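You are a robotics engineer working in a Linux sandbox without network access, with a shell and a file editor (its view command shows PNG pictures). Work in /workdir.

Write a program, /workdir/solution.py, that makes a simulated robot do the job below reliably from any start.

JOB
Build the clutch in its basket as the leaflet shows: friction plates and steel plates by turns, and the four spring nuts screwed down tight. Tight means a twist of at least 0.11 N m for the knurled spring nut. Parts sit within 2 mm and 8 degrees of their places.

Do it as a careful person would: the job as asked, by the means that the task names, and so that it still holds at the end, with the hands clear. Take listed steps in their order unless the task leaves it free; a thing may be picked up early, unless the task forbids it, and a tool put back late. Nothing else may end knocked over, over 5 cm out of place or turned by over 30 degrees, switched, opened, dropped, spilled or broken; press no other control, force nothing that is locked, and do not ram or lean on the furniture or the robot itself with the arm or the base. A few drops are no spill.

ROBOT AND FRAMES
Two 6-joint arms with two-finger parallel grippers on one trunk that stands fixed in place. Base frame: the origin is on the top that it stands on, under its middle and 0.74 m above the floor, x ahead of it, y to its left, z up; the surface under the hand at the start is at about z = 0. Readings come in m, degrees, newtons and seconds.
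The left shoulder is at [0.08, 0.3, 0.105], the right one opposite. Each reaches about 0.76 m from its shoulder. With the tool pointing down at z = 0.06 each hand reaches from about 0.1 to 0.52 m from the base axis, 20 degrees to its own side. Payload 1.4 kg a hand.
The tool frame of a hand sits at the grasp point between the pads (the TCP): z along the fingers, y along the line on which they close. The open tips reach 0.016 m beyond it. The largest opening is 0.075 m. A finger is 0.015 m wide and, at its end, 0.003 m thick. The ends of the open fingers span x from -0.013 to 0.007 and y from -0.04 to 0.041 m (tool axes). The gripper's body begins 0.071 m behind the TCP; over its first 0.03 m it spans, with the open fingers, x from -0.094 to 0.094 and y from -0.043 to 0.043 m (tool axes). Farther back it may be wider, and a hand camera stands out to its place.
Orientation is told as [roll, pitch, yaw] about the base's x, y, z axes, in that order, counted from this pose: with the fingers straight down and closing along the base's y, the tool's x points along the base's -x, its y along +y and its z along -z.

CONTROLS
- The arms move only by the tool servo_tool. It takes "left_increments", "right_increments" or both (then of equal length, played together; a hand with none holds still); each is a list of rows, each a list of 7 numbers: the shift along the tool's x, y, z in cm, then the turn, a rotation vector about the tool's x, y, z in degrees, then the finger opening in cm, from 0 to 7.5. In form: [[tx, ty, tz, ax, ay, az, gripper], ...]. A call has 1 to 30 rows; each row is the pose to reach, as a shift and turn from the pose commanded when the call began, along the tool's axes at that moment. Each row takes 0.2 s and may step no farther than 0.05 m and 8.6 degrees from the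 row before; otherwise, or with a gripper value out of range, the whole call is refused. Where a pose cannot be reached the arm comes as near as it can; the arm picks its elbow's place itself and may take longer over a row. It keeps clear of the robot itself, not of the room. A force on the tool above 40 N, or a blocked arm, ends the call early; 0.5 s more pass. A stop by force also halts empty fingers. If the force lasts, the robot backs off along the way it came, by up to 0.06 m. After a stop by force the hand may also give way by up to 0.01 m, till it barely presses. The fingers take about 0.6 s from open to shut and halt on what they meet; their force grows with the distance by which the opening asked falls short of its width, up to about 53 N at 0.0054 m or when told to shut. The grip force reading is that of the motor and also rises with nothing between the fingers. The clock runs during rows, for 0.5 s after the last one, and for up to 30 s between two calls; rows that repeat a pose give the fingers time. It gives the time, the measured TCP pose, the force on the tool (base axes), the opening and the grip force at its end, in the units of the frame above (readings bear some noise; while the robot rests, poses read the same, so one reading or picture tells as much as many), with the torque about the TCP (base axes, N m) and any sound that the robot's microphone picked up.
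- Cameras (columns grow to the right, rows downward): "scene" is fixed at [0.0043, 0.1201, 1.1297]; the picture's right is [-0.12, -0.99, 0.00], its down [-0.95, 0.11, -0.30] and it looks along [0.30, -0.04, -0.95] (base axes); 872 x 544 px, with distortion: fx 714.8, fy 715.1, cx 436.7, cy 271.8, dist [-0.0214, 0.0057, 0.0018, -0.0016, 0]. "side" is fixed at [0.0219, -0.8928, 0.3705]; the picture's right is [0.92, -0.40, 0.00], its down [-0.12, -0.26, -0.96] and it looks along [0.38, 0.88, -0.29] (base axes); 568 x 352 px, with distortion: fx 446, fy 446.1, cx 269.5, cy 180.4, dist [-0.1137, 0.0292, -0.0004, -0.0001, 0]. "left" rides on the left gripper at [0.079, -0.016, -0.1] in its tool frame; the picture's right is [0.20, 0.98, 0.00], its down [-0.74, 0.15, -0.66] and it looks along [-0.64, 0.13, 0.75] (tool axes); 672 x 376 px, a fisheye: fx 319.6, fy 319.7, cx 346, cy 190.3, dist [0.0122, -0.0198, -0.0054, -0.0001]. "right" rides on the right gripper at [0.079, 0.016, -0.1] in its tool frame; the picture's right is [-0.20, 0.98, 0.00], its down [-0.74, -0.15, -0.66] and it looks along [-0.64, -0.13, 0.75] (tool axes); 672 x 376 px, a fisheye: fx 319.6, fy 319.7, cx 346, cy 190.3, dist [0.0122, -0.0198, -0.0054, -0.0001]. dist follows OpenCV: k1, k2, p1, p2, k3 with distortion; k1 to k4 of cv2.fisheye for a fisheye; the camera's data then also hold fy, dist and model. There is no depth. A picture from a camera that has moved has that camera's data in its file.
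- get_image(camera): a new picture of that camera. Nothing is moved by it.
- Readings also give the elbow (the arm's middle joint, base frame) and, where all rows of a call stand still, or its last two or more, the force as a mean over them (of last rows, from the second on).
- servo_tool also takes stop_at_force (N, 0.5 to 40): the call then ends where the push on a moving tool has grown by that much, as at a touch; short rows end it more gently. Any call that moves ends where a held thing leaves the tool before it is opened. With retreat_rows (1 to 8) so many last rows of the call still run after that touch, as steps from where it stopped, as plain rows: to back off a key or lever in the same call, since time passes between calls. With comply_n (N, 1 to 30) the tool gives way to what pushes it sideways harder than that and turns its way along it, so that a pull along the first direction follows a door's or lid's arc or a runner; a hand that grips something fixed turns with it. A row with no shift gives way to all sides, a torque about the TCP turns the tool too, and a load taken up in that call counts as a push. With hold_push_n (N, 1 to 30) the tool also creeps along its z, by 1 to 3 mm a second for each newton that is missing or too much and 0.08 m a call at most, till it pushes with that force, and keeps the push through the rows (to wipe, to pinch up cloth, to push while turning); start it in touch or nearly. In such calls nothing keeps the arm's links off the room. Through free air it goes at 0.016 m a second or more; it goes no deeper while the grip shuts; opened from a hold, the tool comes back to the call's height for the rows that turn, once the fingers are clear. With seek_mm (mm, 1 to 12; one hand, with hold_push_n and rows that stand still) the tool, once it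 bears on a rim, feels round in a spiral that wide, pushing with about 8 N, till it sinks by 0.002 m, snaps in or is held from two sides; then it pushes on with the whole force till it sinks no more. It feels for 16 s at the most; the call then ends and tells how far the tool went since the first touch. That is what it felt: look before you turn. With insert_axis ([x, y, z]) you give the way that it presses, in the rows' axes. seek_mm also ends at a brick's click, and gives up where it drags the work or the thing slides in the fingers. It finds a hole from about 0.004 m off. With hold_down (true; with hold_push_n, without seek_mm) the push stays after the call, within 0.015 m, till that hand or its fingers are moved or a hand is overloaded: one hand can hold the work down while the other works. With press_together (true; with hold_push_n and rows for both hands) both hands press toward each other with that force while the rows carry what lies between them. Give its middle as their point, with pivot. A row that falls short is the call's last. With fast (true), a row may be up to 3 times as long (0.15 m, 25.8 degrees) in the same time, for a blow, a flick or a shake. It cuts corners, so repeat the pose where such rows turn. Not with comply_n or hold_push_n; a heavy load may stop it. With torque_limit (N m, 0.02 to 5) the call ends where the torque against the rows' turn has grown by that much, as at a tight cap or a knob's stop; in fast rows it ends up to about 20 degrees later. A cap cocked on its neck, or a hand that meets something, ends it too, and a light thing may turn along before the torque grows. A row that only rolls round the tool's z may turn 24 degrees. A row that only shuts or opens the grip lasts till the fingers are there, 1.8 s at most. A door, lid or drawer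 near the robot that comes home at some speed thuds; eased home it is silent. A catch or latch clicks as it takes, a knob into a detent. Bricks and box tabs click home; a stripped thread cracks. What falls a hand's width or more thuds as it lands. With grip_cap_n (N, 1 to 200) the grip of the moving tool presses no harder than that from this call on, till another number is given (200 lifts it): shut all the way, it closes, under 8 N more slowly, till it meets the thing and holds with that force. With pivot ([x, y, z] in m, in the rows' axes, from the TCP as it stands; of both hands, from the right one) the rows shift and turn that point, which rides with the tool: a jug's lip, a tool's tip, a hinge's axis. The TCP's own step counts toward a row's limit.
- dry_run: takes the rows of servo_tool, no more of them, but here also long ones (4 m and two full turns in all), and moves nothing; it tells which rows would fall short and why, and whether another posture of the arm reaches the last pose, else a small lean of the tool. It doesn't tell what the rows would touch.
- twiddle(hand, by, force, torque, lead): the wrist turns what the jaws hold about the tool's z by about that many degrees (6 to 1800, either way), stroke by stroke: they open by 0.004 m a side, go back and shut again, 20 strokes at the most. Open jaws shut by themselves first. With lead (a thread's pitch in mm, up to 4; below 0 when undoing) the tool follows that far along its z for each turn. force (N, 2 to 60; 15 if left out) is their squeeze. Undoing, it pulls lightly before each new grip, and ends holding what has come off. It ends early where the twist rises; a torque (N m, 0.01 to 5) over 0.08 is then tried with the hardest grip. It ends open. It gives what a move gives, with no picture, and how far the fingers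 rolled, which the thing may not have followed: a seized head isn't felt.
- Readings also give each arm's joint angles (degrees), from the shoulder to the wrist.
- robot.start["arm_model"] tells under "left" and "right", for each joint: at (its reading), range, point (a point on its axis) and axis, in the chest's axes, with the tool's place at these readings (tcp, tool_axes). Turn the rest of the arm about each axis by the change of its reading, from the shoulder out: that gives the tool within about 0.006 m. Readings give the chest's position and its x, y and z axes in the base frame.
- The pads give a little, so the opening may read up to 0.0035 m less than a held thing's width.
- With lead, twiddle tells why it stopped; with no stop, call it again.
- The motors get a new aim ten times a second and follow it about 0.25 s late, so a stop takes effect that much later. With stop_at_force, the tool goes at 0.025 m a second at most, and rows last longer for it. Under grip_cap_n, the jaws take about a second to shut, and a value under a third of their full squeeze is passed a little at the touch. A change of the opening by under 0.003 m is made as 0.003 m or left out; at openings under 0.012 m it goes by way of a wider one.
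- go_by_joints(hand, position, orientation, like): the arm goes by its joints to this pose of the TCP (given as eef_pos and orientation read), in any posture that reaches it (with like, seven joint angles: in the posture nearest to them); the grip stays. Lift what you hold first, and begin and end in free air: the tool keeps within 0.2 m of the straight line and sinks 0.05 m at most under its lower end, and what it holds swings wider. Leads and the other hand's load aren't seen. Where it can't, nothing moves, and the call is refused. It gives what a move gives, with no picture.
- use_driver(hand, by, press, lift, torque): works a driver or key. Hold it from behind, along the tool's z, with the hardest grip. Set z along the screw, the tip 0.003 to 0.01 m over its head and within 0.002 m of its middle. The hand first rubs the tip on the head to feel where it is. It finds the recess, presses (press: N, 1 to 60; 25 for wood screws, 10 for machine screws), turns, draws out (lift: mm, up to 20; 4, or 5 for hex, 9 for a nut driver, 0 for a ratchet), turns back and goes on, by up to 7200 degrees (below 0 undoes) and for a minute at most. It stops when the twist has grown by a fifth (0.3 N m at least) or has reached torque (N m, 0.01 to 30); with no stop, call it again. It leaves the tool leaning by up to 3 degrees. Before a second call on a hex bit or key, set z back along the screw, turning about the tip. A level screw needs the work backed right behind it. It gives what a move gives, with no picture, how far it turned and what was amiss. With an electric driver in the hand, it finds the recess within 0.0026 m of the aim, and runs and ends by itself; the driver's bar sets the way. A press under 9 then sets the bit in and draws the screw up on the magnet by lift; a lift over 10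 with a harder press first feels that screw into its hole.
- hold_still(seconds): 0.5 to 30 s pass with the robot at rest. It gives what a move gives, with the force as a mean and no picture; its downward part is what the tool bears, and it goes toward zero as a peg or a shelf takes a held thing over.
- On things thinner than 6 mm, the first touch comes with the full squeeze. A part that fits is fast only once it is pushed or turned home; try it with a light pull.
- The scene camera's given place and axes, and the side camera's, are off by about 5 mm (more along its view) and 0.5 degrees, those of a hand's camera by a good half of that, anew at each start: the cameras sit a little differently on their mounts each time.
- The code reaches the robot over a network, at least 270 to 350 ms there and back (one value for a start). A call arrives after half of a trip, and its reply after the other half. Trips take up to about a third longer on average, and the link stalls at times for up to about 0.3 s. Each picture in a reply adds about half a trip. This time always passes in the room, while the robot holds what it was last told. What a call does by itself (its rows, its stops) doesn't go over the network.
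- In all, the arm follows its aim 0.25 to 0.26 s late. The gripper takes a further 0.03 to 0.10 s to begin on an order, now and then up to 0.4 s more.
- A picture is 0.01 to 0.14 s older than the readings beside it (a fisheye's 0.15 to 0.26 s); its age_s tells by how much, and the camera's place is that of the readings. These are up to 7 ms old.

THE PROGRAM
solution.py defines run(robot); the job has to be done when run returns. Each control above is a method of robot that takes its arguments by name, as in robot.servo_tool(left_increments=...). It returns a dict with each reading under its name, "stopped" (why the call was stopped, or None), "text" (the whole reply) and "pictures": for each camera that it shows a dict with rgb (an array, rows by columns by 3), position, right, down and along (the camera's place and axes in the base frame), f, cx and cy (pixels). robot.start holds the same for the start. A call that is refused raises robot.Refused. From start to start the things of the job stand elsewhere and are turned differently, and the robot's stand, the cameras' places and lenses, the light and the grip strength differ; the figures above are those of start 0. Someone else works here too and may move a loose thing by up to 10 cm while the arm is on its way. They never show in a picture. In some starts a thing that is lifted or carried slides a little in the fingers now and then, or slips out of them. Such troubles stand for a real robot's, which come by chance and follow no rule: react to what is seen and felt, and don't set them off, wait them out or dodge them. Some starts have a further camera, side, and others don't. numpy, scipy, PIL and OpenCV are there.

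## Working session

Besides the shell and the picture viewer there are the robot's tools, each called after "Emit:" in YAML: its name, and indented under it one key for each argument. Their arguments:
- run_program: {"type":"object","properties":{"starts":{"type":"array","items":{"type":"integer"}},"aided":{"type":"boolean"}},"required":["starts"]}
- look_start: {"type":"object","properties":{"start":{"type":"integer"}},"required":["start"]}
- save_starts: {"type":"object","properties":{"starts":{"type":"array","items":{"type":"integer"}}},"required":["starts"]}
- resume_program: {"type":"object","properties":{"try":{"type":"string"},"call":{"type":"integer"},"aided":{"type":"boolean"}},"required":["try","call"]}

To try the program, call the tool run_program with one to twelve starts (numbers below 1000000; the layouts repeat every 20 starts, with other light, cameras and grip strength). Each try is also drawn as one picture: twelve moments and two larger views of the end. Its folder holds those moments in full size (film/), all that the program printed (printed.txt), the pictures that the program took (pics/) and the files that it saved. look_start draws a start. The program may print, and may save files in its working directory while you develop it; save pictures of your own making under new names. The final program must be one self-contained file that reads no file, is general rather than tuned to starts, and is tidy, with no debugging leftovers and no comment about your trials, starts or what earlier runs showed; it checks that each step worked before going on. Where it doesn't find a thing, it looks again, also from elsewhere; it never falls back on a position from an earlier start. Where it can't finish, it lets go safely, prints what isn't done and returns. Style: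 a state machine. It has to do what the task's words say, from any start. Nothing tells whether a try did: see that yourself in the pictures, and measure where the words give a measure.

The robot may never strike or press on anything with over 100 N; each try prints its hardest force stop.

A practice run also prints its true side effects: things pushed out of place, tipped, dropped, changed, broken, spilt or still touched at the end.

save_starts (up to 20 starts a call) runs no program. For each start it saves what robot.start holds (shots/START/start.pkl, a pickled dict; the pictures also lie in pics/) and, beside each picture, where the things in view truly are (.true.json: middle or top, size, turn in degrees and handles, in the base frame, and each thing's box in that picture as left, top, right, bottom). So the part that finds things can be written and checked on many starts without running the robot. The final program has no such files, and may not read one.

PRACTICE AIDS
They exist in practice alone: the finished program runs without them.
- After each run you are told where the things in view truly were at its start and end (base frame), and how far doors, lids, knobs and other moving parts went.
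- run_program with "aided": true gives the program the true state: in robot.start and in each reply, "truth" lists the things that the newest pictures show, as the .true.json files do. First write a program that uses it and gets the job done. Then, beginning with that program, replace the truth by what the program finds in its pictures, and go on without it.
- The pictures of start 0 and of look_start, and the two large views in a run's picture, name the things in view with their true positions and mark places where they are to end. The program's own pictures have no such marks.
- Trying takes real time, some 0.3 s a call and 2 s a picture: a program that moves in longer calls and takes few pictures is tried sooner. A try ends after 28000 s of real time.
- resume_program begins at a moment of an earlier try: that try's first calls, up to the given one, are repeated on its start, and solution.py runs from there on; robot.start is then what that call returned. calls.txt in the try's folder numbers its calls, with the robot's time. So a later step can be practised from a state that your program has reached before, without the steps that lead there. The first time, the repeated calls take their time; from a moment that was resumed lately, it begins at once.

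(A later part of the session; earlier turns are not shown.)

Emit:
run_program:
  starts: [160,161,162,164,165,168,172,178,179,163,169,174]

```text
start 160: the program ran to its end; ended at 2643 s after 1341 calls; force stops 0; side effects: none; picture: runs/039_start160/film.png
truly, at the start (base frame, m): clutch basket middle [0.31, 0.06, 0.035], turned -90.0 degrees; hub spacer middle [0.568, 0.337, 0.004], turned 127.0 degrees; clutch hub middle [0.466, 0.07, 0.032], turned -87.0 degrees; friction plate middle [0.286, 0.476, 0.019], turned -92.0 degrees; steel plate middle [0.296, -0.182, 0.018], turned -89.0 degrees; friction plate middle [0.28, 0.332, 0.019], turned -92.0 degrees; steel plate middle [0.298, -0.326, 0.018], turned -89.0 degrees; friction plate middle [0.43, 0.471, 0.019], turned -92.0 degrees; steel plate middle [0.44, -0.18, 0.018], turned -89.0 degrees; friction plate middle [0.424, 0.327, 0.019], turned -92.0 degrees; red pressure plate middle [0.441, -0.401, 0.021], turned -87.0 degrees; lifter bearing middle [0.497, -0.023, 0.006], turned -103.0 degrees; lifter pin middle [0.322, -0.05, 0.013], turned -128.0 degrees; clutch spring middle [0.224, 0.222, 0.02], turned -34.0 degrees; clutch spring middle [0.203, 0.059, 0.011], turned 91.0 degrees; clutch spring middle [0.315, 0.21, 0.02], turned -26.0 degrees
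truly, at the end (base frame, m): clutch basket middle [0.31, 0.06, 0.035], turned -90.0 degrees; hub spacer middle [0.31, 0.06, 0.036], turned 46.0 degrees; clutch hub middle [0.31, 0.06, 0.072], turned -91.0 degrees; friction plate middle [0.31, 0.061, 0.051], turned 150.0 degrees; steel plate middle [0.31, 0.06, 0.053], turned 179.0 degrees; friction plate middle [0.31, 0.06, 0.046], turned -90.0 degrees; steel plate middle [0.31, 0.06, 0.048], turned 179.0 degrees; friction plate middle [0.31, 0.06, 0.059], turned -91.0 degrees; steel plate middle [0.367, -0.047, 0.019], turned 179.0 degrees; friction plate middle [0.31, 0.06, 0.056], turned -90.0 degrees; red pressure plate middle [0.31, 0.06, 0.074], turned 89.0 degrees; lifter bearing middle [0.31, 0.061, 0.086], turned -82.0 degrees; lifter pin middle [0.333, -0.032, 0.008], turned 3.0 degrees; clutch spring middle [0.224, 0.222, 0.02], turned -34.0 degrees; clutch spring middle [0.203, 0.059, 0.011], turned 91.0 degrees; clutch spring middle [0.315, 0.21, 0.02], turned -26.0 degrees
align: injected
align: the hub is not to be made out in the fingers
align: the hub is not to be made out in the fingers
recover: the left arm stopped short: out of reach or blocked
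align: the left arm stopped short: stopped in row 6 (left hand): the held thing left the tool; the commanded pose is now the measured one
align: injected
align: injected
inspect: no pin at [107. 329.  14.]
inspect: no pin at [103. 382.  14.]
inspect: no pin at [107. 329.  14.]
inspect: no pin at [ 30. 258.  14.]
inspect: neither hand can look at [ 35. 341.  14.]
pick: the fingers missed the pin
inspect: no pin at [129. 512.  14.]
inspect: neither hand can look at [ 33. 343.  14.]
inspect: no pin at [341. -34.  14.]
inspect: no pin at [  30. -257.   14.]
inspect: no pin at [ 37. 318.  14.]
inspect: no pin at [107. 330.  14.]
inspect: no pin at [103. 382.  14.]
inspect: no pin at [106. 329.  14.]
inspect: no pin at [ 29. 259.  14.]
inspect: no pin at [334. -62.  14.]
inspect: no pin at [  30. -257.   14.]
Not done: pin, spring, spring, spring, spring, nut, nut, nut, nut
t 2643 cpu 180

start 161: the program ran to its end; ended at 3151 s after 1441 calls; force stops 0; side effects: none; picture: runs/039_start161/film.png
truly, at the start (base frame, m): clutch basket middle [0.305, -0.037, 0.035], turned -91.0 degrees; hub spacer middle [0.101, 0.032, 0.004], turned 13.0 degrees; clutch hub middle [0.466, 0.004, 0.032], turned -92.0 degrees; friction plate middle [0.289, 0.35, 0.019], turned -92.0 degrees; steel plate middle [0.263, -0.316, 0.018], turned -92.0 degrees; friction plate middle [0.284, 0.206, 0.019], turned -92.0 degrees; steel plate middle [0.259, -0.459, 0.018], turned -92.0 degrees; friction plate middle [0.433, 0.344, 0.019], turned -92.0 degrees; steel plate middle [0.407, -0.32, 0.018], turned -92.0 degrees; friction plate middle [0.428, 0.2, 0.019], turned -92.0 degrees; red pressure plate middle [0.424, -0.442, 0.027], turned -101.0 degrees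; lifter bearing middle [0.407, -0.222, 0.015], turned -92.0 degrees; lifter pin middle [0.207, -0.217, 0.022], turned -13.0 degrees; clutch spring middle [0.185, 0.04, 0.011], turned -53.0 degrees; clutch spring middle [0.283, 0.108, 0.02], turned -92.0 degrees; clutch spring middle [0.321, 0.064, 0.011], turned -12.0 degrees
truly, at the end (base frame, m): clutch basket middle [0.305, -0.037, 0.035], turned -91.0 degrees; hub spacer middle [0.305, -0.037, 0.036], turned 22.0 degrees; clutch hub middle [0.305, -0.037, 0.072], turned -91.0 degrees; friction plate middle [0.305, -0.037, 0.051], turned -30.0 degrees; steel plate middle [0.305, -0.037, 0.053], turned 179.0 degrees; friction plate middle [0.305, -0.037, 0.046], turned 90.0 degrees; steel plate middle [0.305, -0.037, 0.048], turned -1.0 degrees; friction plate middle [0.305, -0.037, 0.056], turned -90.0 degrees; steel plate middle [0.305, -0.037, 0.059], turned 179.0 degrees; friction plate middle [0.305, -0.037, 0.061], turned -90.0 degrees; red pressure plate middle [0.305, -0.037, 0.075], turned -91.0 degrees; lifter bearing middle [0.305, -0.037, 0.087], turned 128.0 degrees; lifter pin middle [0.305, -0.037, 0.093], turned 157.0 degrees; clutch spring middle [0.286, -0.016, 0.082], turned 71.0 degrees; clutch spring middle [0.284, -0.057, 0.082], turned -61.0 degrees; clutch spring middle [0.325, -0.058, 0.082], turned -32.0 degrees
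align: injected
align: the left arm stopped short: stopped in row 10 (left hand): the held thing left the tool; the commanded pose is now the measured one
align: injected
t 3150 cpu 195

start 162: the program ran to its end; ended at 1967 s after 1003 calls; force stops 0; side effects: none; picture: runs/039_start162/film.png
truly, at the start (base frame, m): clutch basket middle [0.265, 0.072, 0.035], turned -3.0 degrees; hub spacer middle [0.596, 0.368, 0.004], turned 179.0 degrees; clutch hub middle [0.47, 0.06, 0.032], turned -90.0 degrees; friction plate middle [0.279, 0.438, 0.019], turned -90.0 degrees; steel plate middle [0.282, -0.196, 0.018], turned -96.0 degrees; friction plate middle [0.278, 0.294, 0.019], turned -90.0 degrees; steel plate middle [0.268, -0.339, 0.018], turned -96.0 degrees; friction plate middle [0.423, 0.437, 0.019], turned -90.0 degrees; steel plate middle [0.425, -0.21, 0.018], turned -96.0 degrees; friction plate middle [0.422, 0.293, 0.019], turned -90.0 degrees; red pressure plate middle [0.475, -0.386, 0.022], turned 102.0 degrees; lifter bearing middle [0.487, -0.031, 0.006], turned -159.0 degrees; lifter pin middle [0.473, 0.141, 0.013], turned -136.0 degrees; clutch spring middle [0.151, 0.147, 0.011], turned 110.0 degrees; clutch spring middle [0.281, 0.196, 0.02], turned -90.0 degrees; clutch spring middle [0.327, 0.195, 0.02], turned -90.0 degrees
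truly, at the end (base frame, m): clutch basket middle [0.265, 0.072, 0.035], turned -3.0 degrees; hub spacer middle [0.265, 0.072, 0.036], turned -105.0 degrees; clutch hub middle [0.265, 0.072, 0.072], turned -92.0 degrees; friction plate middle [0.265, 0.072, 0.046], turned 176.0 degrees; steel plate middle [0.266, 0.072, 0.048], turned -122.0 degrees; friction plate middle [0.346, 0.121, 0.039], turned -111.0 degrees; steel plate middle [0.266, 0.072, 0.05], turned -92.0 degrees; friction plate middle [0.264, 0.072, 0.058], turned 177.0 degrees; steel plate middle [0.265, 0.072, 0.055], turned -92.0 degrees; friction plate middle [0.265, 0.072, 0.053], turned 117.0 degrees; red pressure plate middle [0.475, -0.386, 0.022], turned 102.0 degrees; lifter bearing middle [0.487, -0.031, 0.006], turned -159.0 degrees; lifter pin middle [0.473, 0.141, 0.013], turned -136.0 degrees; clutch spring middle [0.151, 0.147, 0.011], turned 110.0 degrees; clutch spring middle [0.281, 0.196, 0.02], turned -90.0 degrees; clutch spring middle [0.328, 0.196, 0.02], turned -92.0 degrees
align: injected
align: injected
align: injected
plan: no way to grasp the friction plate
plan: no way to grasp the friction plate
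plan: no way to grasp the friction plate
plan: no way to grasp the friction plate
plan: no way to grasp the friction plate
Not done: friction plate, pressure plate, bearing, pin, spring, spring, spring, spring, nut, nut, nut, nut
t 1967 cpu 165

start 164: the program ran to its end; ended at 1756 s after 841 calls; force stops 0; side effects: none; picture: runs/039_start164/film.png
truly, at the start (base frame, m): clutch basket middle [0.313, 0.058, 0.035], turned -91.0 degrees; hub spacer middle [0.247, 0.168, 0.011], turned 174.0 degrees; clutch hub middle [0.469, 0.079, 0.032], turned -89.0 degrees; friction plate middle [0.283, 0.44, 0.019], turned -90.0 degrees; steel plate middle [0.262, -0.193, 0.018], turned -89.0 degrees; friction plate middle [0.283, 0.296, 0.019], turned -90.0 degrees; steel plate middle [0.266, -0.337, 0.018], turned -89.0 degrees; friction plate middle [0.427, 0.44, 0.019], turned -90.0 degrees; steel plate middle [0.406, -0.189, 0.018], turned -89.0 degrees; friction plate middle [0.427, 0.296, 0.019], turned -90.0 degrees; red pressure plate middle [0.406, -0.304, 0.029], turned 96.0 degrees; lifter bearing middle [0.551, -0.343, 0.006], turned 132.0 degrees; lifter pin middle [0.51, -0.211, 0.013], turned 164.0 degrees; clutch spring middle [0.168, 0.159, 0.011], turned -57.0 degrees; clutch spring middle [0.207, 0.069, 0.011], turned 42.0 degrees; clutch spring middle [0.33, 0.158, 0.011], turned -3.0 degrees
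truly, at the end (base frame, m): clutch basket middle [0.313, 0.058, 0.035], turned -91.0 degrees; hub spacer middle [0.313, 0.059, 0.036], turned 156.0 degrees; clutch hub middle [0.313, 0.058, 0.072], turned -88.0 degrees; friction plate middle [0.358, 0.125, 0.038], turned -90.0 degrees; steel plate middle [0.262, -0.192, 0.018], turned -88.0 degrees; friction plate middle [0.283, 0.297, 0.019], turned -90.0 degrees; steel plate middle [0.314, 0.055, 0.068], turned 1.0 degrees; friction plate middle [0.427, 0.441, 0.019], turned -90.0 degrees; steel plate middle [0.406, -0.189, 0.018], turned -89.0 degrees; friction plate middle [0.427, 0.297, 0.019], turned -90.0 degrees; red pressure plate middle [0.406, -0.304, 0.029], turned 96.0 degrees; lifter bearing middle [0.551, -0.343, 0.006], turned 132.0 degrees; lifter pin middle [0.51, -0.211, 0.013], turned 164.0 degrees; clutch spring middle [0.168, 0.159, 0.011], turned -57.0 degrees; clutch spring middle [0.207, 0.069, 0.011], turned 42.0 degrees; clutch spring middle [0.321, 0.141, 0.011], turned 2.0 degrees
align: injected
align: injected
align: the steel plate could not be lined up
align: the steel plate could not be lined up
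align: the steel plate could not be lined up
plan: no way to grasp the steel plate
pick: the left arm stopped short: stopped in row 7 (left hand): the held thing left the tool; the commanded pose is now the measured one
plan: no way to grasp the steel plate
Not done: steel plate, friction plate, steel plate, friction plate, steel plate, friction plate, pressure plate, bearing, pin, spring, spring, spring, spring, nut, nut, nut, nut
t 1756 cpu 112

start 165: the program ran to its end; ended at 481 s after 235 calls; force stops 0; side effects: clutch hub is still touched; picture: runs/039_start165/film.png
truly, at the start (base frame, m): clutch basket middle [0.31, 0.06, 0.035], turned -90.0 degrees; hub spacer middle [0.205, 0.095, 0.004], turned -94.0 degrees; clutch hub middle [0.47, 0.06, 0.032], turned -90.0 degrees; friction plate middle [0.283, 0.44, 0.019], turned -90.0 degrees; steel plate middle [0.266, -0.213, 0.018], turned -87.0 degrees; friction plate middle [0.283, 0.296, 0.019], turned -90.0 degrees; steel plate middle [0.274, -0.356, 0.018], turned -87.0 degrees; friction plate middle [0.427, 0.44, 0.019], turned -90.0 degrees; steel plate middle [0.41, -0.205, 0.018], turned -87.0 degrees; friction plate middle [0.427, 0.296, 0.019], turned -90.0 degrees; red pressure plate middle [0.39, -0.414, 0.022], turned -15.0 degrees; lifter bearing middle [0.118, 0.001, 0.006], turned -82.0 degrees; lifter pin middle [0.536, -0.195, 0.013], turned 32.0 degrees; clutch spring middle [0.138, 0.123, 0.011], turned -38.0 degrees; clutch spring middle [0.286, 0.198, 0.02], turned -90.0 degrees; clutch spring middle [0.326, 0.164, 0.011], turned 70.0 degrees
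truly, at the end (base frame, m): clutch basket middle [0.31, 0.06, 0.035], turned -90.0 degrees; hub spacer middle [0.31, 0.06, 0.036], turned -98.0 degrees; clutch hub middle [0.419, 0.047, 0.039], turned -99.0 degrees; friction plate middle [0.283, 0.44, 0.019], turned -90.0 degrees; steel plate middle [0.266, -0.213, 0.018], turned -87.0 degrees; friction plate middle [0.283, 0.296, 0.019], turned -90.0 degrees; steel plate middle [0.274, -0.356, 0.018], turned -87.0 degrees; friction plate middle [0.427, 0.44, 0.019], turned -90.0 degrees; steel plate middle [0.41, -0.205, 0.018], turned -87.0 degrees; friction plate middle [0.427, 0.296, 0.019], turned -90.0 degrees; red pressure plate middle [0.39, -0.414, 0.022], turned -15.0 degrees; lifter bearing middle [0.118, 0.001, 0.006], turned -82.0 degrees; lifter pin middle [0.536, -0.195, 0.013], turned 32.0 degrees; clutch spring middle [0.138, 0.123, 0.011], turned -38.0 degrees; clutch spring middle [0.286, 0.198, 0.02], turned -90.0 degrees; clutch spring middle [0.326, 0.164, 0.011], turned 70.0 degrees
align: injected
pick: the left arm stopped short: out of reach or blocked
recover: the left arm stopped short: out of reach or blocked
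recover: the left arm stopped short: out of reach or blocked
recover: the left arm stopped short: out of reach or blocked
recover: the left arm stopped short: out of reach or blocked
recover: the left arm stopped short: out of reach or blocked
recover: the left arm stopped short: out of reach or blocked
recover: the left arm stopped short: out of reach or blocked
recover: the left arm stopped short: out of reach or blocked
recover: the left arm stopped short: out of reach or blocked
recover: the left arm stopped short: out of reach or blocked
recover: the left arm stopped short: out of reach or blocked
recover: the left arm stopped short: out of reach or blocked
recover: the left arm stopped short: out of reach or blocked
recover: the left arm stopped short: out of reach or blocked
recover: the left arm stopped short: out of reach or blocked
Not done: hub, friction plate, steel plate, friction plate, steel plate, friction plate, steel plate, friction plate, pressure plate, bearing, pin, spring, spring, spring, spring, nut, nut, nut, nut
give_up: the left arm stopped short: out of reach or blocked
t 481 cpu 33

start 168: the program ran to its end; ended at 2784 s after 1326 calls; force stops 0; side effects: none; picture: runs/039_start168/film.png
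truly, at the start (base frame, m): clutch basket middle [0.308, 0.069, 0.035], turned -92.0 degrees; hub spacer middle [0.48, 0.148, 0.004], turned -153.0 degrees; clutch hub middle [0.47, 0.06, 0.032], turned -90.0 degrees; friction plate middle [0.29, 0.457, 0.019], turned -86.0 degrees; steel plate middle [0.274, -0.198, 0.018], turned -90.0 degrees; friction plate middle [0.299, 0.313, 0.019], turned -86.0 degrees; steel plate middle [0.274, -0.342, 0.018], turned -90.0 degrees; friction plate middle [0.434, 0.465, 0.019], turned -86.0 degrees; steel plate middle [0.418, -0.198, 0.018], turned -90.0 degrees; friction plate middle [0.443, 0.322, 0.019], turned -86.0 degrees; red pressure plate middle [0.426, -0.398, 0.024], turned -14.0 degrees; lifter bearing middle [0.57, -0.187, 0.006], turned 25.0 degrees; lifter pin middle [0.511, -0.102, 0.013], turned -42.0 degrees; clutch spring middle [0.156, 0.15, 0.011], turned 101.0 degrees; clutch spring middle [0.308, 0.215, 0.02], turned -86.0 degrees; clutch spring middle [0.354, 0.218, 0.02], turned -86.0 degrees
truly, at the end (base frame, m): clutch basket middle [0.308, 0.069, 0.035], turned -92.0 degrees; hub spacer middle [0.308, 0.069, 0.036], turned -17.0 degrees; clutch hub middle [0.308, 0.069, 0.072], turned -95.0 degrees; friction plate middle [0.308, 0.069, 0.051], turned -91.0 degrees; steel plate middle [0.308, 0.069, 0.048], turned 177.0 degrees; friction plate middle [0.308, 0.069, 0.046], turned -91.0 degrees; steel plate middle [0.308, 0.069, 0.053], turned -3.0 degrees; friction plate middle [0.308, 0.069, 0.061], turned -91.0 degrees; steel plate middle [0.308, 0.069, 0.059], turned 177.0 degrees; friction plate middle [0.308, 0.069, 0.056], turned -91.0 degrees; red pressure plate middle [0.308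, 0.069, 0.075], turned 177.0 degrees; lifter bearing middle [0.308, 0.069, 0.087], turned -16.0 degrees; lifter pin middle [0.309, 0.069, 0.093], turned 7.0 degrees; clutch spring middle [0.33, 0.088, 0.082], turned 12.0 degrees; clutch spring middle [0.287, 0.05, 0.082], turned 131.0 degrees; clutch spring middle [0.29, 0.09, 0.082], turned -34.0 degrees
align: injected
align: injected
align: injected
t 2783 cpu 150

start 172: the program ran to its end; ended at 2192 s after 1074 calls; force stops 0; side effects: none; picture: runs/039_start172/film.png
truly, at the start (base frame, m): clutch basket middle [0.31, 0.01, 0.035], turned -90.0 degrees; hub spacer middle [0.476, 0.166, 0.011], turned 29.0 degrees; clutch hub middle [0.464, 0.039, 0.032], turned -88.0 degrees; friction plate middle [0.259, 0.42, 0.019], turned -85.0 degrees; steel plate middle [0.282, -0.267, 0.018], turned -86.0 degrees; friction plate middle [0.273, 0.276, 0.019], turned -85.0 degrees; steel plate middle [0.293, -0.411, 0.018], turned -86.0 degrees; friction plate middle [0.402, 0.433, 0.019], turned -85.0 degrees; steel plate middle [0.426, -0.256, 0.018], turned -86.0 degrees; friction plate middle [0.416, 0.29, 0.019], turned -85.0 degrees; red pressure plate middle [0.447, -0.452, 0.025], turned 75.0 degrees; lifter bearing middle [0.17, -0.04, 0.006], turned 19.0 degrees; lifter pin middle [0.499, -0.209, 0.013], turned 42.0 degrees; clutch spring middle [0.154, 0.061, 0.011], turned -162.0 degrees; clutch spring middle [0.285, 0.179, 0.02], turned -85.0 degrees; clutch spring middle [0.352, 0.136, 0.008], turned -174.0 degrees
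truly, at the end (base frame, m): clutch basket middle [0.31, 0.01, 0.035], turned -90.0 degrees; hub spacer middle [0.31, 0.01, 0.036], turned -52.0 degrees; clutch hub middle [0.31, 0.01, 0.072], turned 85.0 degrees; friction plate middle [0.31, 0.01, 0.046], turned 89.0 degrees; steel plate middle [0.34, -0.093, 0.026], turned -145.0 degrees; friction plate middle [0.311, 0.01, 0.051], turned 30.0 degrees; steel plate middle [0.311, 0.01, 0.048], turned -5.0 degrees; friction plate middle [0.313, 0.003, 0.079], turned -84.0 degrees; steel plate middle [0.335, -0.042, 0.066], turned -170.0 degrees; friction plate middle [0.31, 0.01, 0.054], turned -90.0 degrees; red pressure plate middle [0.447, -0.453, 0.024], turned 75.0 degrees; lifter bearing middle [0.17, -0.04, 0.006], turned 19.0 degrees; lifter pin middle [0.499, -0.209, 0.013], turned 42.0 degrees; clutch spring middle [0.154, 0.061, 0.011], turned -162.0 degrees; clutch spring middle [0.287, 0.179, 0.02], turned -77.0 degrees; clutch spring middle [0.352, 0.136, 0.008], turned -174.0 degrees
align: injected
align: injected
align: injected
plan: no way to grasp the friction plate
plan: no way to grasp the friction plate
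align: injected
align: injected
pick: the fingers missed the friction plate
pick: the fingers missed the friction plate
Not done: friction plate, pressure plate, bearing, pin, spring, spring, spring, spring, nut, nut, nut, nut
t 2192 cpu 170

start 178: the program ran to its end; ended at 2999 s after 1434 calls; force stops 0; side effects: none; picture: runs/039_start178/film.png
truly, at the start (base frame, m): clutch basket middle [0.309, 0.053, 0.035], turned -88.0 degrees; hub spacer middle [0.585, 0.362, 0.004], turned 75.0 degrees; clutch hub middle [0.47, 0.06, 0.032], turned -90.0 degrees; friction plate middle [0.246, 0.471, 0.019], turned -82.0 degrees; steel plate middle [0.305, -0.175, 0.018], turned -90.0 degrees; friction plate middle [0.265, 0.328, 0.019], turned -82.0 degrees; steel plate middle [0.304, -0.319, 0.018], turned -90.0 degrees; friction plate middle [0.388, 0.491, 0.019], turned -82.0 degrees; steel plate middle [0.449, -0.177, 0.018], turned -90.0 degrees; friction plate middle [0.408, 0.348, 0.019], turned -82.0 degrees; red pressure plate middle [0.502, -0.349, 0.023], turned -12.0 degrees; lifter bearing middle [0.127, -0.122, 0.006], turned -112.0 degrees; lifter pin middle [0.226, -0.08, 0.013], turned -25.0 degrees; clutch spring middle [0.159, 0.151, 0.011], turned -175.0 degrees; clutch spring middle [0.183, 0.049, 0.011], turned -159.0 degrees; clutch spring middle [0.327, 0.238, 0.02], turned -82.0 degrees
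truly, at the end (base frame, m): clutch basket middle [0.309, 0.053, 0.035], turned -88.0 degrees; hub spacer middle [0.309, 0.053, 0.036], turned 15.0 degrees; clutch hub middle [0.309, 0.053, 0.072], turned 88.0 degrees; friction plate middle [0.309, 0.053, 0.046], turned 93.0 degrees; steel plate middle [0.309, 0.053, 0.048], turned -180.0 degrees; friction plate middle [0.309, 0.053, 0.056], turned 93.0 degrees; steel plate middle [0.309, 0.053, 0.053], turned 0.0 degrees; friction plate middle [0.309, 0.053, 0.061], turned -87.0 degrees; steel plate middle [0.309, 0.053, 0.059], turned -180.0 degrees; friction plate middle [0.309, 0.053, 0.051], turned -87.0 degrees; red pressure plate middle [0.309, 0.053, 0.075], turned 0.0 degrees; lifter bearing middle [0.309, 0.053, 0.087], turned 45.0 degrees; lifter pin middle [0.308, 0.053, 0.093], turned 84.0 degrees; clutch spring middle [0.329, 0.073, 0.082], turned 178.0 degrees; clutch spring middle [0.288, 0.033, 0.082], turned -174.0 degrees; clutch spring middle [0.289, 0.073, 0.082], turned -56.0 degrees
align: injected
pick: the right arm stopped short: stopped in row 9 (right hand): the held thing left the tool; the commanded pose is now the measured one
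align: injected
align: injected
align: injected
t 2998 cpu 168

start 179: the program ran to its end; ended at 372 s after 216 calls; force stops 0; side effects: none; picture: runs/039_start179/film.png
truly, at the start (base frame, m): clutch basket middle [0.26, 0.06, 0.035], turned -90.0 degrees; hub spacer middle [0.561, 0.362, 0.004], turned 147.0 degrees; clutch hub middle [0.42, 0.06, 0.032], turned -90.0 degrees; friction plate middle [0.233, 0.44, 0.019], turned -90.0 degrees; steel plate middle [0.24, -0.189, 0.018], turned -88.0 degrees; friction plate middle [0.233, 0.296, 0.019], turned -90.0 degrees; steel plate middle [0.245, -0.333, 0.018], turned -88.0 degrees; friction plate middle [0.377, 0.44, 0.019], turned -90.0 degrees; steel plate middle [0.383, -0.184, 0.018], turned -88.0 degrees; friction plate middle [0.377, 0.296, 0.019], turned -90.0 degrees; red pressure plate middle [0.432, -0.284, 0.025], turned -38.0 degrees; lifter bearing middle [0.195, -0.075, 0.015], turned -11.0 degrees; lifter pin middle [0.335, -0.317, 0.022], turned -74.0 degrees; clutch spring middle [0.096, 0.116, 0.011], turned 128.0 degrees; clutch spring middle [0.223, 0.206, 0.02], turned 13.0 degrees; clutch spring middle [0.282, 0.198, 0.02], turned -90.0 degrees
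truly, at the end (base frame, m): clutch basket middle [0.26, 0.06, 0.035], turned -90.0 degrees; hub spacer middle [0.26, 0.06, 0.036], turned 68.0 degrees; clutch hub middle [0.362, 0.056, 0.061], turned -110.0 degrees; friction plate middle [0.233, 0.44, 0.019], turned -90.0 degrees; steel plate middle [0.24, -0.189, 0.018], turned -88.0 degrees; friction plate middle [0.233, 0.296, 0.019], turned -90.0 degrees; steel plate middle [0.245, -0.333, 0.018], turned -88.0 degrees; friction plate middle [0.377, 0.44, 0.019], turned -90.0 degrees; steel plate middle [0.383, -0.184, 0.018], turned -88.0 degrees; friction plate middle [0.377, 0.296, 0.019], turned -90.0 degrees; red pressure plate middle [0.432, -0.284, 0.025], turned -38.0 degrees; lifter bearing middle [0.195, -0.075, 0.015], turned -11.0 degrees; lifter pin middle [0.335, -0.317, 0.022], turned -74.0 degrees; clutch spring middle [0.096, 0.116, 0.011], turned 128.0 degrees; clutch spring middle [0.223, 0.206, 0.02], turned 13.0 degrees; clutch spring middle [0.282, 0.198, 0.02], turned -90.0 degrees
align: injected
inspect: row 1 steps farther than a row can; nothing moved
recover: row 1 steps farther than a row can; nothing moved
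recover: row 1 steps farther than a row can; nothing moved
recover: row 1 steps farther than a row can; nothing moved
recover: row 1 steps farther than a row can; nothing moved
recover: row 1 steps farther than a row can; nothing moved
recover: row 1 steps farther than a row can; nothing moved
recover: row 1 steps farther than a row can; nothing moved
recover: row 1 steps farther than a row can; nothing moved
recover: row 1 steps farther than a row can; nothing moved
recover: row 1 steps farther than a row can; nothing moved
recover: row 1 steps farther than a row can; nothing moved
recover: row 1 steps farther than a row can; nothing moved
recover: row 1 steps farther than a row can; nothing moved
recover: row 1 steps farther than a row can; nothing moved
Not done: hub, friction plate, steel plate, friction plate, steel plate, friction plate, steel plate, friction plate, pressure plate, bearing, pin, spring, spring, spring, spring, nut, nut, nut, nut
give_up: row 1 steps farther than a row can; nothing moved
t 371 cpu 28

start 163: the program ran to its end; ended at 3782 s after 1688 calls; force stops 0; side effects: none; picture: runs/039_start163/film.png
truly, at the start (base frame, m): clutch basket middle [0.324, -0.036, 0.035], turned -90.0 degrees; hub spacer middle [0.643, 0.227, 0.004], turned -5.0 degrees; clutch hub middle [0.469, -0.047, 0.032], turned -90.0 degrees; friction plate middle [0.284, 0.342, 0.019], turned -95.0 degrees; steel plate middle [0.285, -0.268, 0.018], turned -94.0 degrees; friction plate middle [0.271, 0.199, 0.019], turned -95.0 degrees; steel plate middle [0.274, -0.412, 0.018], turned -94.0 degrees; friction plate middle [0.427, 0.33, 0.019], turned -95.0 degrees; steel plate middle [0.429, -0.279, 0.018], turned -94.0 degrees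; friction plate middle [0.415, 0.186, 0.019], turned -95.0 degrees; red pressure plate middle [0.417, -0.395, 0.029], turned 165.0 degrees; lifter bearing middle [0.127, -0.2, 0.006], turned 16.0 degrees; lifter pin middle [0.199, -0.112, 0.013], turned 38.0 degrees; clutch spring middle [0.128, 0.171, 0.011], turned 22.0 degrees; clutch spring middle [0.276, 0.087, 0.02], turned 83.0 degrees; clutch spring middle [0.324, 0.081, 0.02], turned 72.0 degrees
truly, at the end (base frame, m): clutch basket middle [0.324, -0.036, 0.035], turned -90.0 degrees; hub spacer middle [0.324, -0.036, 0.036], turned -104.0 degrees; clutch hub middle [0.324, -0.035, 0.072], turned 90.0 degrees; friction plate middle [0.324, -0.036, 0.051], turned 91.0 degrees; steel plate middle [0.324, -0.036, 0.048], turned -179.0 degrees; friction plate middle [0.324, -0.035, 0.046], turned 91.0 degrees; steel plate middle [0.324, -0.036, 0.053], turned -179.0 degrees; friction plate middle [0.324, -0.035, 0.056], turned -89.0 degrees; steel plate middle [0.324, -0.036, 0.059], turned -179.0 degrees; friction plate middle [0.324, -0.035, 0.061], turned -89.0 degrees; red pressure plate middle [0.324, -0.036, 0.075], turned -179.0 degrees; lifter bearing middle [0.324, -0.036, 0.087], turned 45.0 degrees; lifter pin middle [0.324, -0.036, 0.093], turned -116.0 degrees; clutch spring middle [0.344, -0.056, 0.082], turned -34.0 degrees; clutch spring middle [0.304, -0.015, 0.082], turned 178.0 degrees; clutch spring middle [0.304, -0.056, 0.082], turned 148.0 degrees
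align: injected
align: injected
align: injected
align: injected
align: the spring could not be lined up
align: the spring could not be lined up
align: the spring could not be lined up
t 3782 cpu 222

start 169: the program ran to its end; ended at 2131 s after 978 calls; force stops 0; side effects: none; picture: runs/039_start169/film.png
truly, at the start (base frame, m): clutch basket middle [0.291, 0.058, 0.035], turned -90.0 degrees; hub spacer middle [0.444, 0.143, 0.004], turned 94.0 degrees; clutch hub middle [0.47, 0.06, 0.032], turned -90.0 degrees; friction plate middle [0.283, 0.44, 0.019], turned -90.0 degrees; steel plate middle [0.282, -0.212, 0.018], turned -94.0 degrees; friction plate middle [0.283, 0.296, 0.019], turned -90.0 degrees; steel plate middle [0.273, -0.356, 0.018], turned -94.0 degrees; friction plate middle [0.427, 0.44, 0.019], turned -90.0 degrees; steel plate middle [0.426, -0.223, 0.018], turned -94.0 degrees; friction plate middle [0.427, 0.296, 0.019], turned -90.0 degrees; red pressure plate middle [0.478, -0.355, 0.026], turned 179.0 degrees; lifter bearing middle [0.393, -0.368, 0.015], turned -8.0 degrees; lifter pin middle [0.492, -0.02, 0.013], turned -160.0 degrees; clutch spring middle [0.199, 0.249, 0.011], turned -32.0 degrees; clutch spring middle [0.278, 0.152, 0.008], turned -178.0 degrees; clutch spring middle [0.182, 0.11, 0.011], turned 22.0 degrees
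truly, at the end (base frame, m): clutch basket middle [0.291, 0.058, 0.035], turned -90.0 degrees; hub spacer middle [0.291, 0.057, 0.036], turned -79.0 degrees; clutch hub middle [0.291, 0.058, 0.072], turned -91.0 degrees; friction plate middle [0.291, 0.058, 0.046], turned -91.0 degrees; steel plate middle [0.29, 0.058, 0.048], turned 179.0 degrees; friction plate middle [0.292, 0.057, 0.051], turned 90.0 degrees; friction plate middle [0.291, 0.058, 0.061], turned -91.0 degrees; steel plate middle [0.291, 0.058, 0.059], turned 179.0 degrees; friction plate middle [0.292, 0.058, 0.056], turned -91.0 degrees; red pressure plate middle [0.291, 0.057, 0.075], turned 179.0 degrees; lifter bearing middle [0.284, 0.053, 0.093], turned -110.0 degrees; lifter pin middle [0.369, -0.035, 0.007], turned 91.0 degrees; clutch spring middle [0.199, 0.249, 0.011], turned -32.0 degrees; clutch spring middle [0.278, 0.152, 0.008], turned -178.0 degrees; clutch spring middle [0.182, 0.11, 0.011], turned 22.0 degrees; clutch spring middle [0.362, 0.195, 0.02], turned 10.0 degrees
pick: the spacer is not where it was
align: injected
align: injected
align: injected
align: injected
plan: no way to grasp the pin
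plan: no way to grasp the pin
plan: no way to grasp the pin
plan: no way to grasp the pin
plan: no way to grasp the pin
plan: no way to grasp the pin
plan: no way to grasp the pin
plan: no way to grasp the pin
plan: no way to grasp the pin
plan: no way to grasp the pin
plan: no way to grasp the pin
plan: no way to grasp the pin
plan: no way to grasp the pin
plan: no way to grasp the pin
plan: no way to grasp the pin
plan: no way to grasp the pin
Not done: pin, spring, spring, spring, spring, nut, nut, nut, nut
t 2131 cpu 270

start 174: the program ran to its end; ended at 2980 s after 1352 calls; force stops 0; side effects: none; picture: runs/039_start174/film.png
truly, at the start (base frame, m): clutch basket middle [0.265, 0.013, 0.035], turned -91.0 degrees; hub spacer middle [0.405, 0.102, 0.004], turned -121.0 degrees; clutch hub middle [0.42, 0.01, 0.032], turned -90.0 degrees; friction plate middle [0.253, 0.396, 0.019], turned -91.0 degrees; steel plate middle [0.229, -0.255, 0.018], turned -87.0 degrees; friction plate middle [0.25, 0.252, 0.019], turned -91.0 degrees; steel plate middle [0.238, -0.399, 0.018], turned -87.0 degrees; friction plate middle [0.397, 0.392, 0.019], turned -91.0 degrees; steel plate middle [0.373, -0.247, 0.018], turned -87.0 degrees; friction plate middle [0.394, 0.248, 0.019], turned -91.0 degrees; red pressure plate middle [0.418, -0.365, 0.027], turned -52.0 degrees; lifter bearing middle [0.433, -0.115, 0.012], turned 175.0 degrees; lifter pin middle [0.39, -0.081, 0.013], turned 159.0 degrees; clutch spring middle [0.105, 0.101, 0.011], turned -25.0 degrees; clutch spring middle [0.264, 0.129, 0.02], turned -68.0 degrees; clutch spring middle [0.296, 0.152, 0.02], turned -91.0 degrees
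truly, at the end (base frame, m): clutch basket middle [0.265, 0.013, 0.035], turned -91.0 degrees; hub spacer middle [0.265, 0.013, 0.036], turned -67.0 degrees; clutch hub middle [0.265, 0.013, 0.072], turned 87.0 degrees; friction plate middle [0.265, 0.013, 0.046], turned 89.0 degrees; steel plate middle [0.265, 0.013, 0.059], turned 179.0 degrees; friction plate middle [0.265, 0.013, 0.056], turned -151.0 degrees; steel plate middle [0.265, 0.013, 0.053], turned 179.0 degrees; friction plate middle [0.265, 0.013, 0.061], turned -91.0 degrees; steel plate middle [0.265, 0.013, 0.048], turned 179.0 degrees; friction plate middle [0.265, 0.013, 0.051], turned -91.0 degrees; red pressure plate middle [0.265, 0.013, 0.075], turned -2.0 degrees; lifter bearing middle [0.265, 0.014, 0.087], turned -156.0 degrees; lifter pin middle [0.265, 0.014, 0.093], turned 80.0 degrees; clutch spring middle [0.286, 0.032, 0.082], turned 58.0 degrees; clutch spring middle [0.246, 0.034, 0.082], turned -118.0 degrees; clutch spring middle [0.244, -0.006, 0.082], turned 10.0 degrees
align: injected
align: injected
align: injected
align: injected
t 2980 cpu 187
```

```bash
cd /workdir; for s in 160 162 164 172; do echo "== $s"; grep -A9 "INJECT.*plate" runs/039_start$s/trace.txt | grep -v "TROUBLE\|recover\|basket 0" | cut -c1-130; done
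```

```text
== 160
  INJECT steel plate 16 17 [318.   58.8 127.3]
429 t813 check 
    v63 steel pl 0.45 n159 d [-0.1  0.4 -8. ] [ 4.  -6.3  0.8]
    v63 steel pl 0.48 n157 d [-0.4  0.5 -0.4] [-0.5 -0.  -0.3]
    DUE v63 steel plate 0.48 n157 [ 0.5  0.4 -0.4] [-0.5 -0.  -0.3] twist -0.3
    v64 steel pl 0.68 n149 d [ 0.   0.2 -7.2] [ 3.2 -5.9 -0.1]
--
  INJECT steel plate 12 21 [358.3 -26.4 124.2]
511 t973 check 
    v75 steel pl 0.58 n180 d [-0.   1.2 -4.8] [ 3.9 -1.   1.6]
    v75 steel pl 0.56 n212 d [-0.3  0.1 -1. ] [-0.3 -0.  -0.8]
    DUE v75 steel plate 0.56 n212 [ 0.1  0.3 -1. ] [-0.3 -0.  -0.8] twist -0.7
515 t978 survey 
519 t990 choose friction plate #9
== 162
  INJECT steel plate 9 19 [263.2 -59.8 113.5]
258 t477 survey 
262 t486 choose steel plate #4
262 t486 inspect 
    v45 steel pl 0.60 n239 d [-1.8  0.  -9.4] [ 0.1 -1.2  0.2]
267 t497 plan 
    right final cost 0.6 at [260.2 -61.8  11.6] tilt 1 lean 11/10 goal z 73 gap 6 held [  2.2 -45.7  13. ] 2s
272 t497 pick 
--
  INJECT friction plate 11 17 [284.3 151.5 126.9]
333 t617 check 
    v54 friction 0.40 n199 d [-1.6  1.   9.4] [-6.9 12.4 -0.8]
    v54 friction 0.45 n137 d [ 1.   0.3 -1.6] [-0.6 -0.8  2.2]
    DUE v54 friction plate 0.45 n137 [-0.9 -0.3 -1.6] [-0.6 -0.8  2.2] twist 1.7
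    v55 friction 0.54 n106 d [  0.4  -1.8 -12.7] [ 6.1  9.9 -1.3]
--
  INJECT friction plate 9 21 [361.5 176.9 115.3]
500 t944 survey 
504 t952 choose friction plate #7
504 t952 inspect 
    v82 friction 0.63 n209 d [-6.3 -3.6  0.2] [10.5  7.9  4.5]
509 t962 plan 
    left final cost 0.5 at [363.3 174.3  21.2] tilt 13 lean 6/10 goal z 73 gap 6 held [ 0.3 51.  13.5] 1s
514 t962 pick 
== 164
  INJECT friction plate 23 29 [343.9 138.7 135.7]
278 t524 check 
    v45 friction 0.40 n201 d [-2.2 -0.  11.2] [-6.8 12.  -0.7]
    v45 friction 0.31 n145 d [-0.1  0.9 -0. ] [ 0.2 -0.3 -0.4]
    DUE v45 friction plate 0.40 n201 [-0.1  2.2 23.2] [ 0.2 -0.1 -0.7] twist 0.1
    v46 friction 0.39 n204 d [ 0.9  2.1 11. ] [-7.1 12.3 -0.6]
== 172
  INJECT friction plate 15 28 [312.7 180.1 108.9]
305 t566 survey 
309 t574 choose friction plate #5
309 t574 inspect 
    v52 friction 0.69 n212 d [-3.5 -5.4  0.2] [ -2.6 -12.1  35.7]
313 t583 plan 
    left final cost 0.5 at [316.2 178.5  21.2] tilt 12 lean 2/10 goal z 72 gap 6 held [-0.3 51.  13.5] 1s
318 t583 pick 
--
  INJECT steel plate 14 19 [297.8 -54.8 131.5]
371 t692 check 
    v61 steel pl 0.54 n173 d [-0.3 -0.2 -8.4] [ 4.  -7.9 -1.1]
    v61 steel pl 0.58 n163 d [-0.5 -0.2 -1.4] [ 0.1 -0.2 -1.1]
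    DUE v61 steel plate 0.58 n163 [-0.2  0.5 -1.4] [ 0.1 -0.2 -1.1] twist -4.5
375 t697 survey 
379 t707 choose friction plate #7
--
  INJECT friction plate 22 23 [308.8   6.3 125.9]
404 t757 check 
    v65 friction 0.33 n182 d [-1.6  0.8  0.3] [10.6  6.3 -0.4]
    v65 friction 0.31 n163 d [-0.2  3.  -0.1] [ 0.  -0.2 -1.6]
    DUE v65 friction plate 0.31 n163 [ 3.   0.2 -0. ] [ 0.  -0.2 -1.6] twist -4.1
    v66 friction 0.40 n168 d [-5.  -4.6  0.7] [-10.2   8.3   1.4]
--
  INJECT steel plate 17 22 [324.7 -34.4 131.5]
608 t1204 check 
    v99 steel pl 0.58 n187 d [ 0.5 -0.3 -6.4] [ 5.4 -4.4 -1.6]
    v99 steel pl 0.55 n195 d [ 0.4 -0.3 -2. ] [ 0.4  0.1 -1.7]
    DUE v99 steel plate 0.55 n195 [-0.3 -0.5 -2. ] [ 0.4  0.1 -1.7] twist -3.7
612 t1209 survey 
616 t1220 choose friction plate #9
--
  INJECT friction plate 31 32 [311.    7.2 126.5]
638 t1262 check 
    v103 friction 0.69 n207 d [-1.1  1.3  7.9] [-12.8  27.   -1.4]
    v103 friction 0.39 n197 d [-1.2 -0.2 -1.4] [ 0.6  0.7 -1.4]
    DUE v103 friction plate 0.69 n207 [ 1.2  1.1 11.9] [-5.7 14.9 -1.1] twist -3.9
    v104 friction 0.39 n160 d [-0.6  1.3 -3.9] [-10.6   7.5   0.7]
```

```bash
cd /workdir && for s in 165 179; do echo "== $s"; grep -A26 "INJECT" runs/039_start$s/trace.txt | cut -c1-230; done; grep -n "" runs/039_start179/moves.txt | tail -6 | cut -c1-330
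```

```text
== 165
  INJECT hub 3 15 [424.5  45.3  90.5]
  TROUBLE injected
173 t334 recover 
175 t339 survey 
180 t352 choose hub #2
180 t352 inspect 
    v31 hub 0.56 n304 d [-6.4 -1.9  2.3] [-0.5  6.6 -0.5]
185 t363 plan 
    left final cost 0.0 at [402.1  55.7   6.3] tilt 7 lean 7/0 goal z 41 gap 4 held [-0. -0. 57.] 0s
190 t363 pick 
    v32 hub 0.61 n380 d [2.  0.4 0. ] [ 0.3 -0.3 -0.2]
    arrive 2 [ 0.2 -1.   0.3]
  TROUBLE the left arm stopped short: out of reach or blocked
203 t396 recover 
  TROUBLE the left arm stopped short: out of reach or blocked
205 t401 recover 
  TROUBLE the left arm stopped short: out of reach or blocked
207 t406 recover 
  TROUBLE the left arm stopped short: out of reach or blocked
209 t412 recover 
  TROUBLE the left arm stopped short: out of reach or blocked
211 t417 recover 
  TROUBLE the left arm stopped short: out of reach or blocked
213 t422 recover 
  TROUBLE the left arm stopped short: out of reach or blocked
215 t428 recover 
  TROUBLE the left arm stopped short: out of reach or blocked
== 179
  INJECT hub 8 29 [342.7  54.8  98.6]
  TROUBLE injected
162 t289 recover 
164 t294 check 
    v30 basket 0.76 n354 d [ 0.1 -1.5  0.3] [-0.2  0.1 -0.2]
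    v30 hub 0.18 n429 d [-2.9  0.2 11. ] [  7.  -12.4   0.2]
    v30 hub 0.11 n412 d [-2.1 -0.2  0.2] [-0.5 -0.1  0.7]
    DUE v30 hub 0.18 n429 [ 0.2  2.8 27. ] [ 0.  -0.3  0.3] twist 0.0
    v31 basket 0.62 n401 d [0.2 0.5 0.6] [-0.2 -0.2 -0.2]
    v31 hub 0.18 n390 d [ 2.2  2.8 11.8] [ 10.7 -10.9 -34.4]
    v31 hub 0.12 n402 d [ 1.7 -2.2 -0.4] [ 0.2 -0.2  4.7]
    DUE v31 hub 0.18 n390 [ 3.  -2.3 27.8] [  0.3  -1.3 -34.5] twist 0.0
    v32 basket 0.67 n328 d [-0.2  0.5  0. ] [-0.1 -0.2  0. ]
    v32 hub 0.21 n375 d [-0.1 -1.7  8.1] [  1.2 -11.3  -1. ]
    v32 hub 0.19 n347 d [-1.8 -3.  -0.9] [-0.3  0.   1.7]
    DUE v32 hub 0.19 n347 [-3.   1.8 -0.9] [-0.3  0.   1.7] twist 0.0
177 t313 mend 
177 t313 survey 
181 t323 choose hub #2
181 t323 inspect 
  TROUBLE row 1 steps farther than a row can; nothing moved
186 t335 recover 
  TROUBLE row 1 steps farther than a row can; nothing moved
188 t338 recover 
  TROUBLE row 1 steps farther than a row can; nothing moved
190 t340 recover 
  TROUBLE row 1 steps farther than a row can; nothing moved
90:205 t359.3 recover servo l r6 g7.50 [661.5 450.2 107.6] [39.3, 2.3, -97.5] w 74.4 ff 0 F [-12.9, 7.8, 6.6] M [-0.27, -0.41, 0.23]  LAG [ 28.5 -84.7 -20.3] q [-5.5  2.6  1.4 -5.3 -9.2 -3.4] sag [ 0.2  0.1 -0.3  0.1  0.  -0.2]
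91:207 t361.7 recover servo l r6 g7.50 [661.5 450.2 107.6] [39.3, 2.3, -97.4] w 74.4 ff 0 F [-12.5, 8.4, 7.3] M [-0.29, -0.42, 0.2]  LAG [ 28.5 -84.7 -20.3] q [-5.5  2.6  1.3 -5.3 -9.3 -3.5] sag [ 0.2  0.1 -0.3  0.1  0.  -0.2]
92:209 t364.1 recover servo l r6 g7.50 [661.5 450.2 107.6] [39.3, 2.3, -97.4] w 74.4 ff 0 F [-13.6, 8.2, 6.8] M [-0.31, -0.41, 0.24]  LAG [ 28.5 -84.7 -20.3] q [-5.5  2.6  1.3 -5.3 -9.3 -3.5] sag [ 0.2  0.1 -0.3  0.1  0.  -0.2]
93:211 t366.5 recover servo l r6 g7.50 [661.5 450.2 107.6] [39.3, 2.3, -97.4] w 74.4 ff 0 F [-12.5, 7.6, 7.5] M [-0.26, -0.39, 0.23]  LAG [ 28.5 -84.7 -20.3] q [-5.5  2.6  1.3 -5.3 -9.3 -3.5] sag [ 0.2  0.1 -0.3  0.1  0.  -0.2]
94:213 t368.9 recover servo l r6 g7.50 [661.5 450.2 107.6] [39.3, 2.3, -97.4] w 74.4 ff 0 F [-13.3, 8.1, 6.6] M [-0.29, -0.41, 0.23]  LAG [ 28.5 -84.7 -20.3] q [-5.5  2.6  1.3 -5.3 -9.3 -3.5] sag [ 0.2  0.1 -0.3  0.1  0.  -0.2]
95:215 t371.3 recover servo l r6 g7.50 [661.5 450.2 107.6] [39.3, 2.3, -97.4] w 74.4 ff 0 F [-11.7, 8.2, 5.7] M [-0.28, -0.41, 0.21]  LAG [ 28.5 -84.7 -20.3] q [-5.5  2.6  1.3 -5.3 -9.3 -3.5] sag [ 0.2  0.1 -0.3  0.1  0.  -0.2]
```

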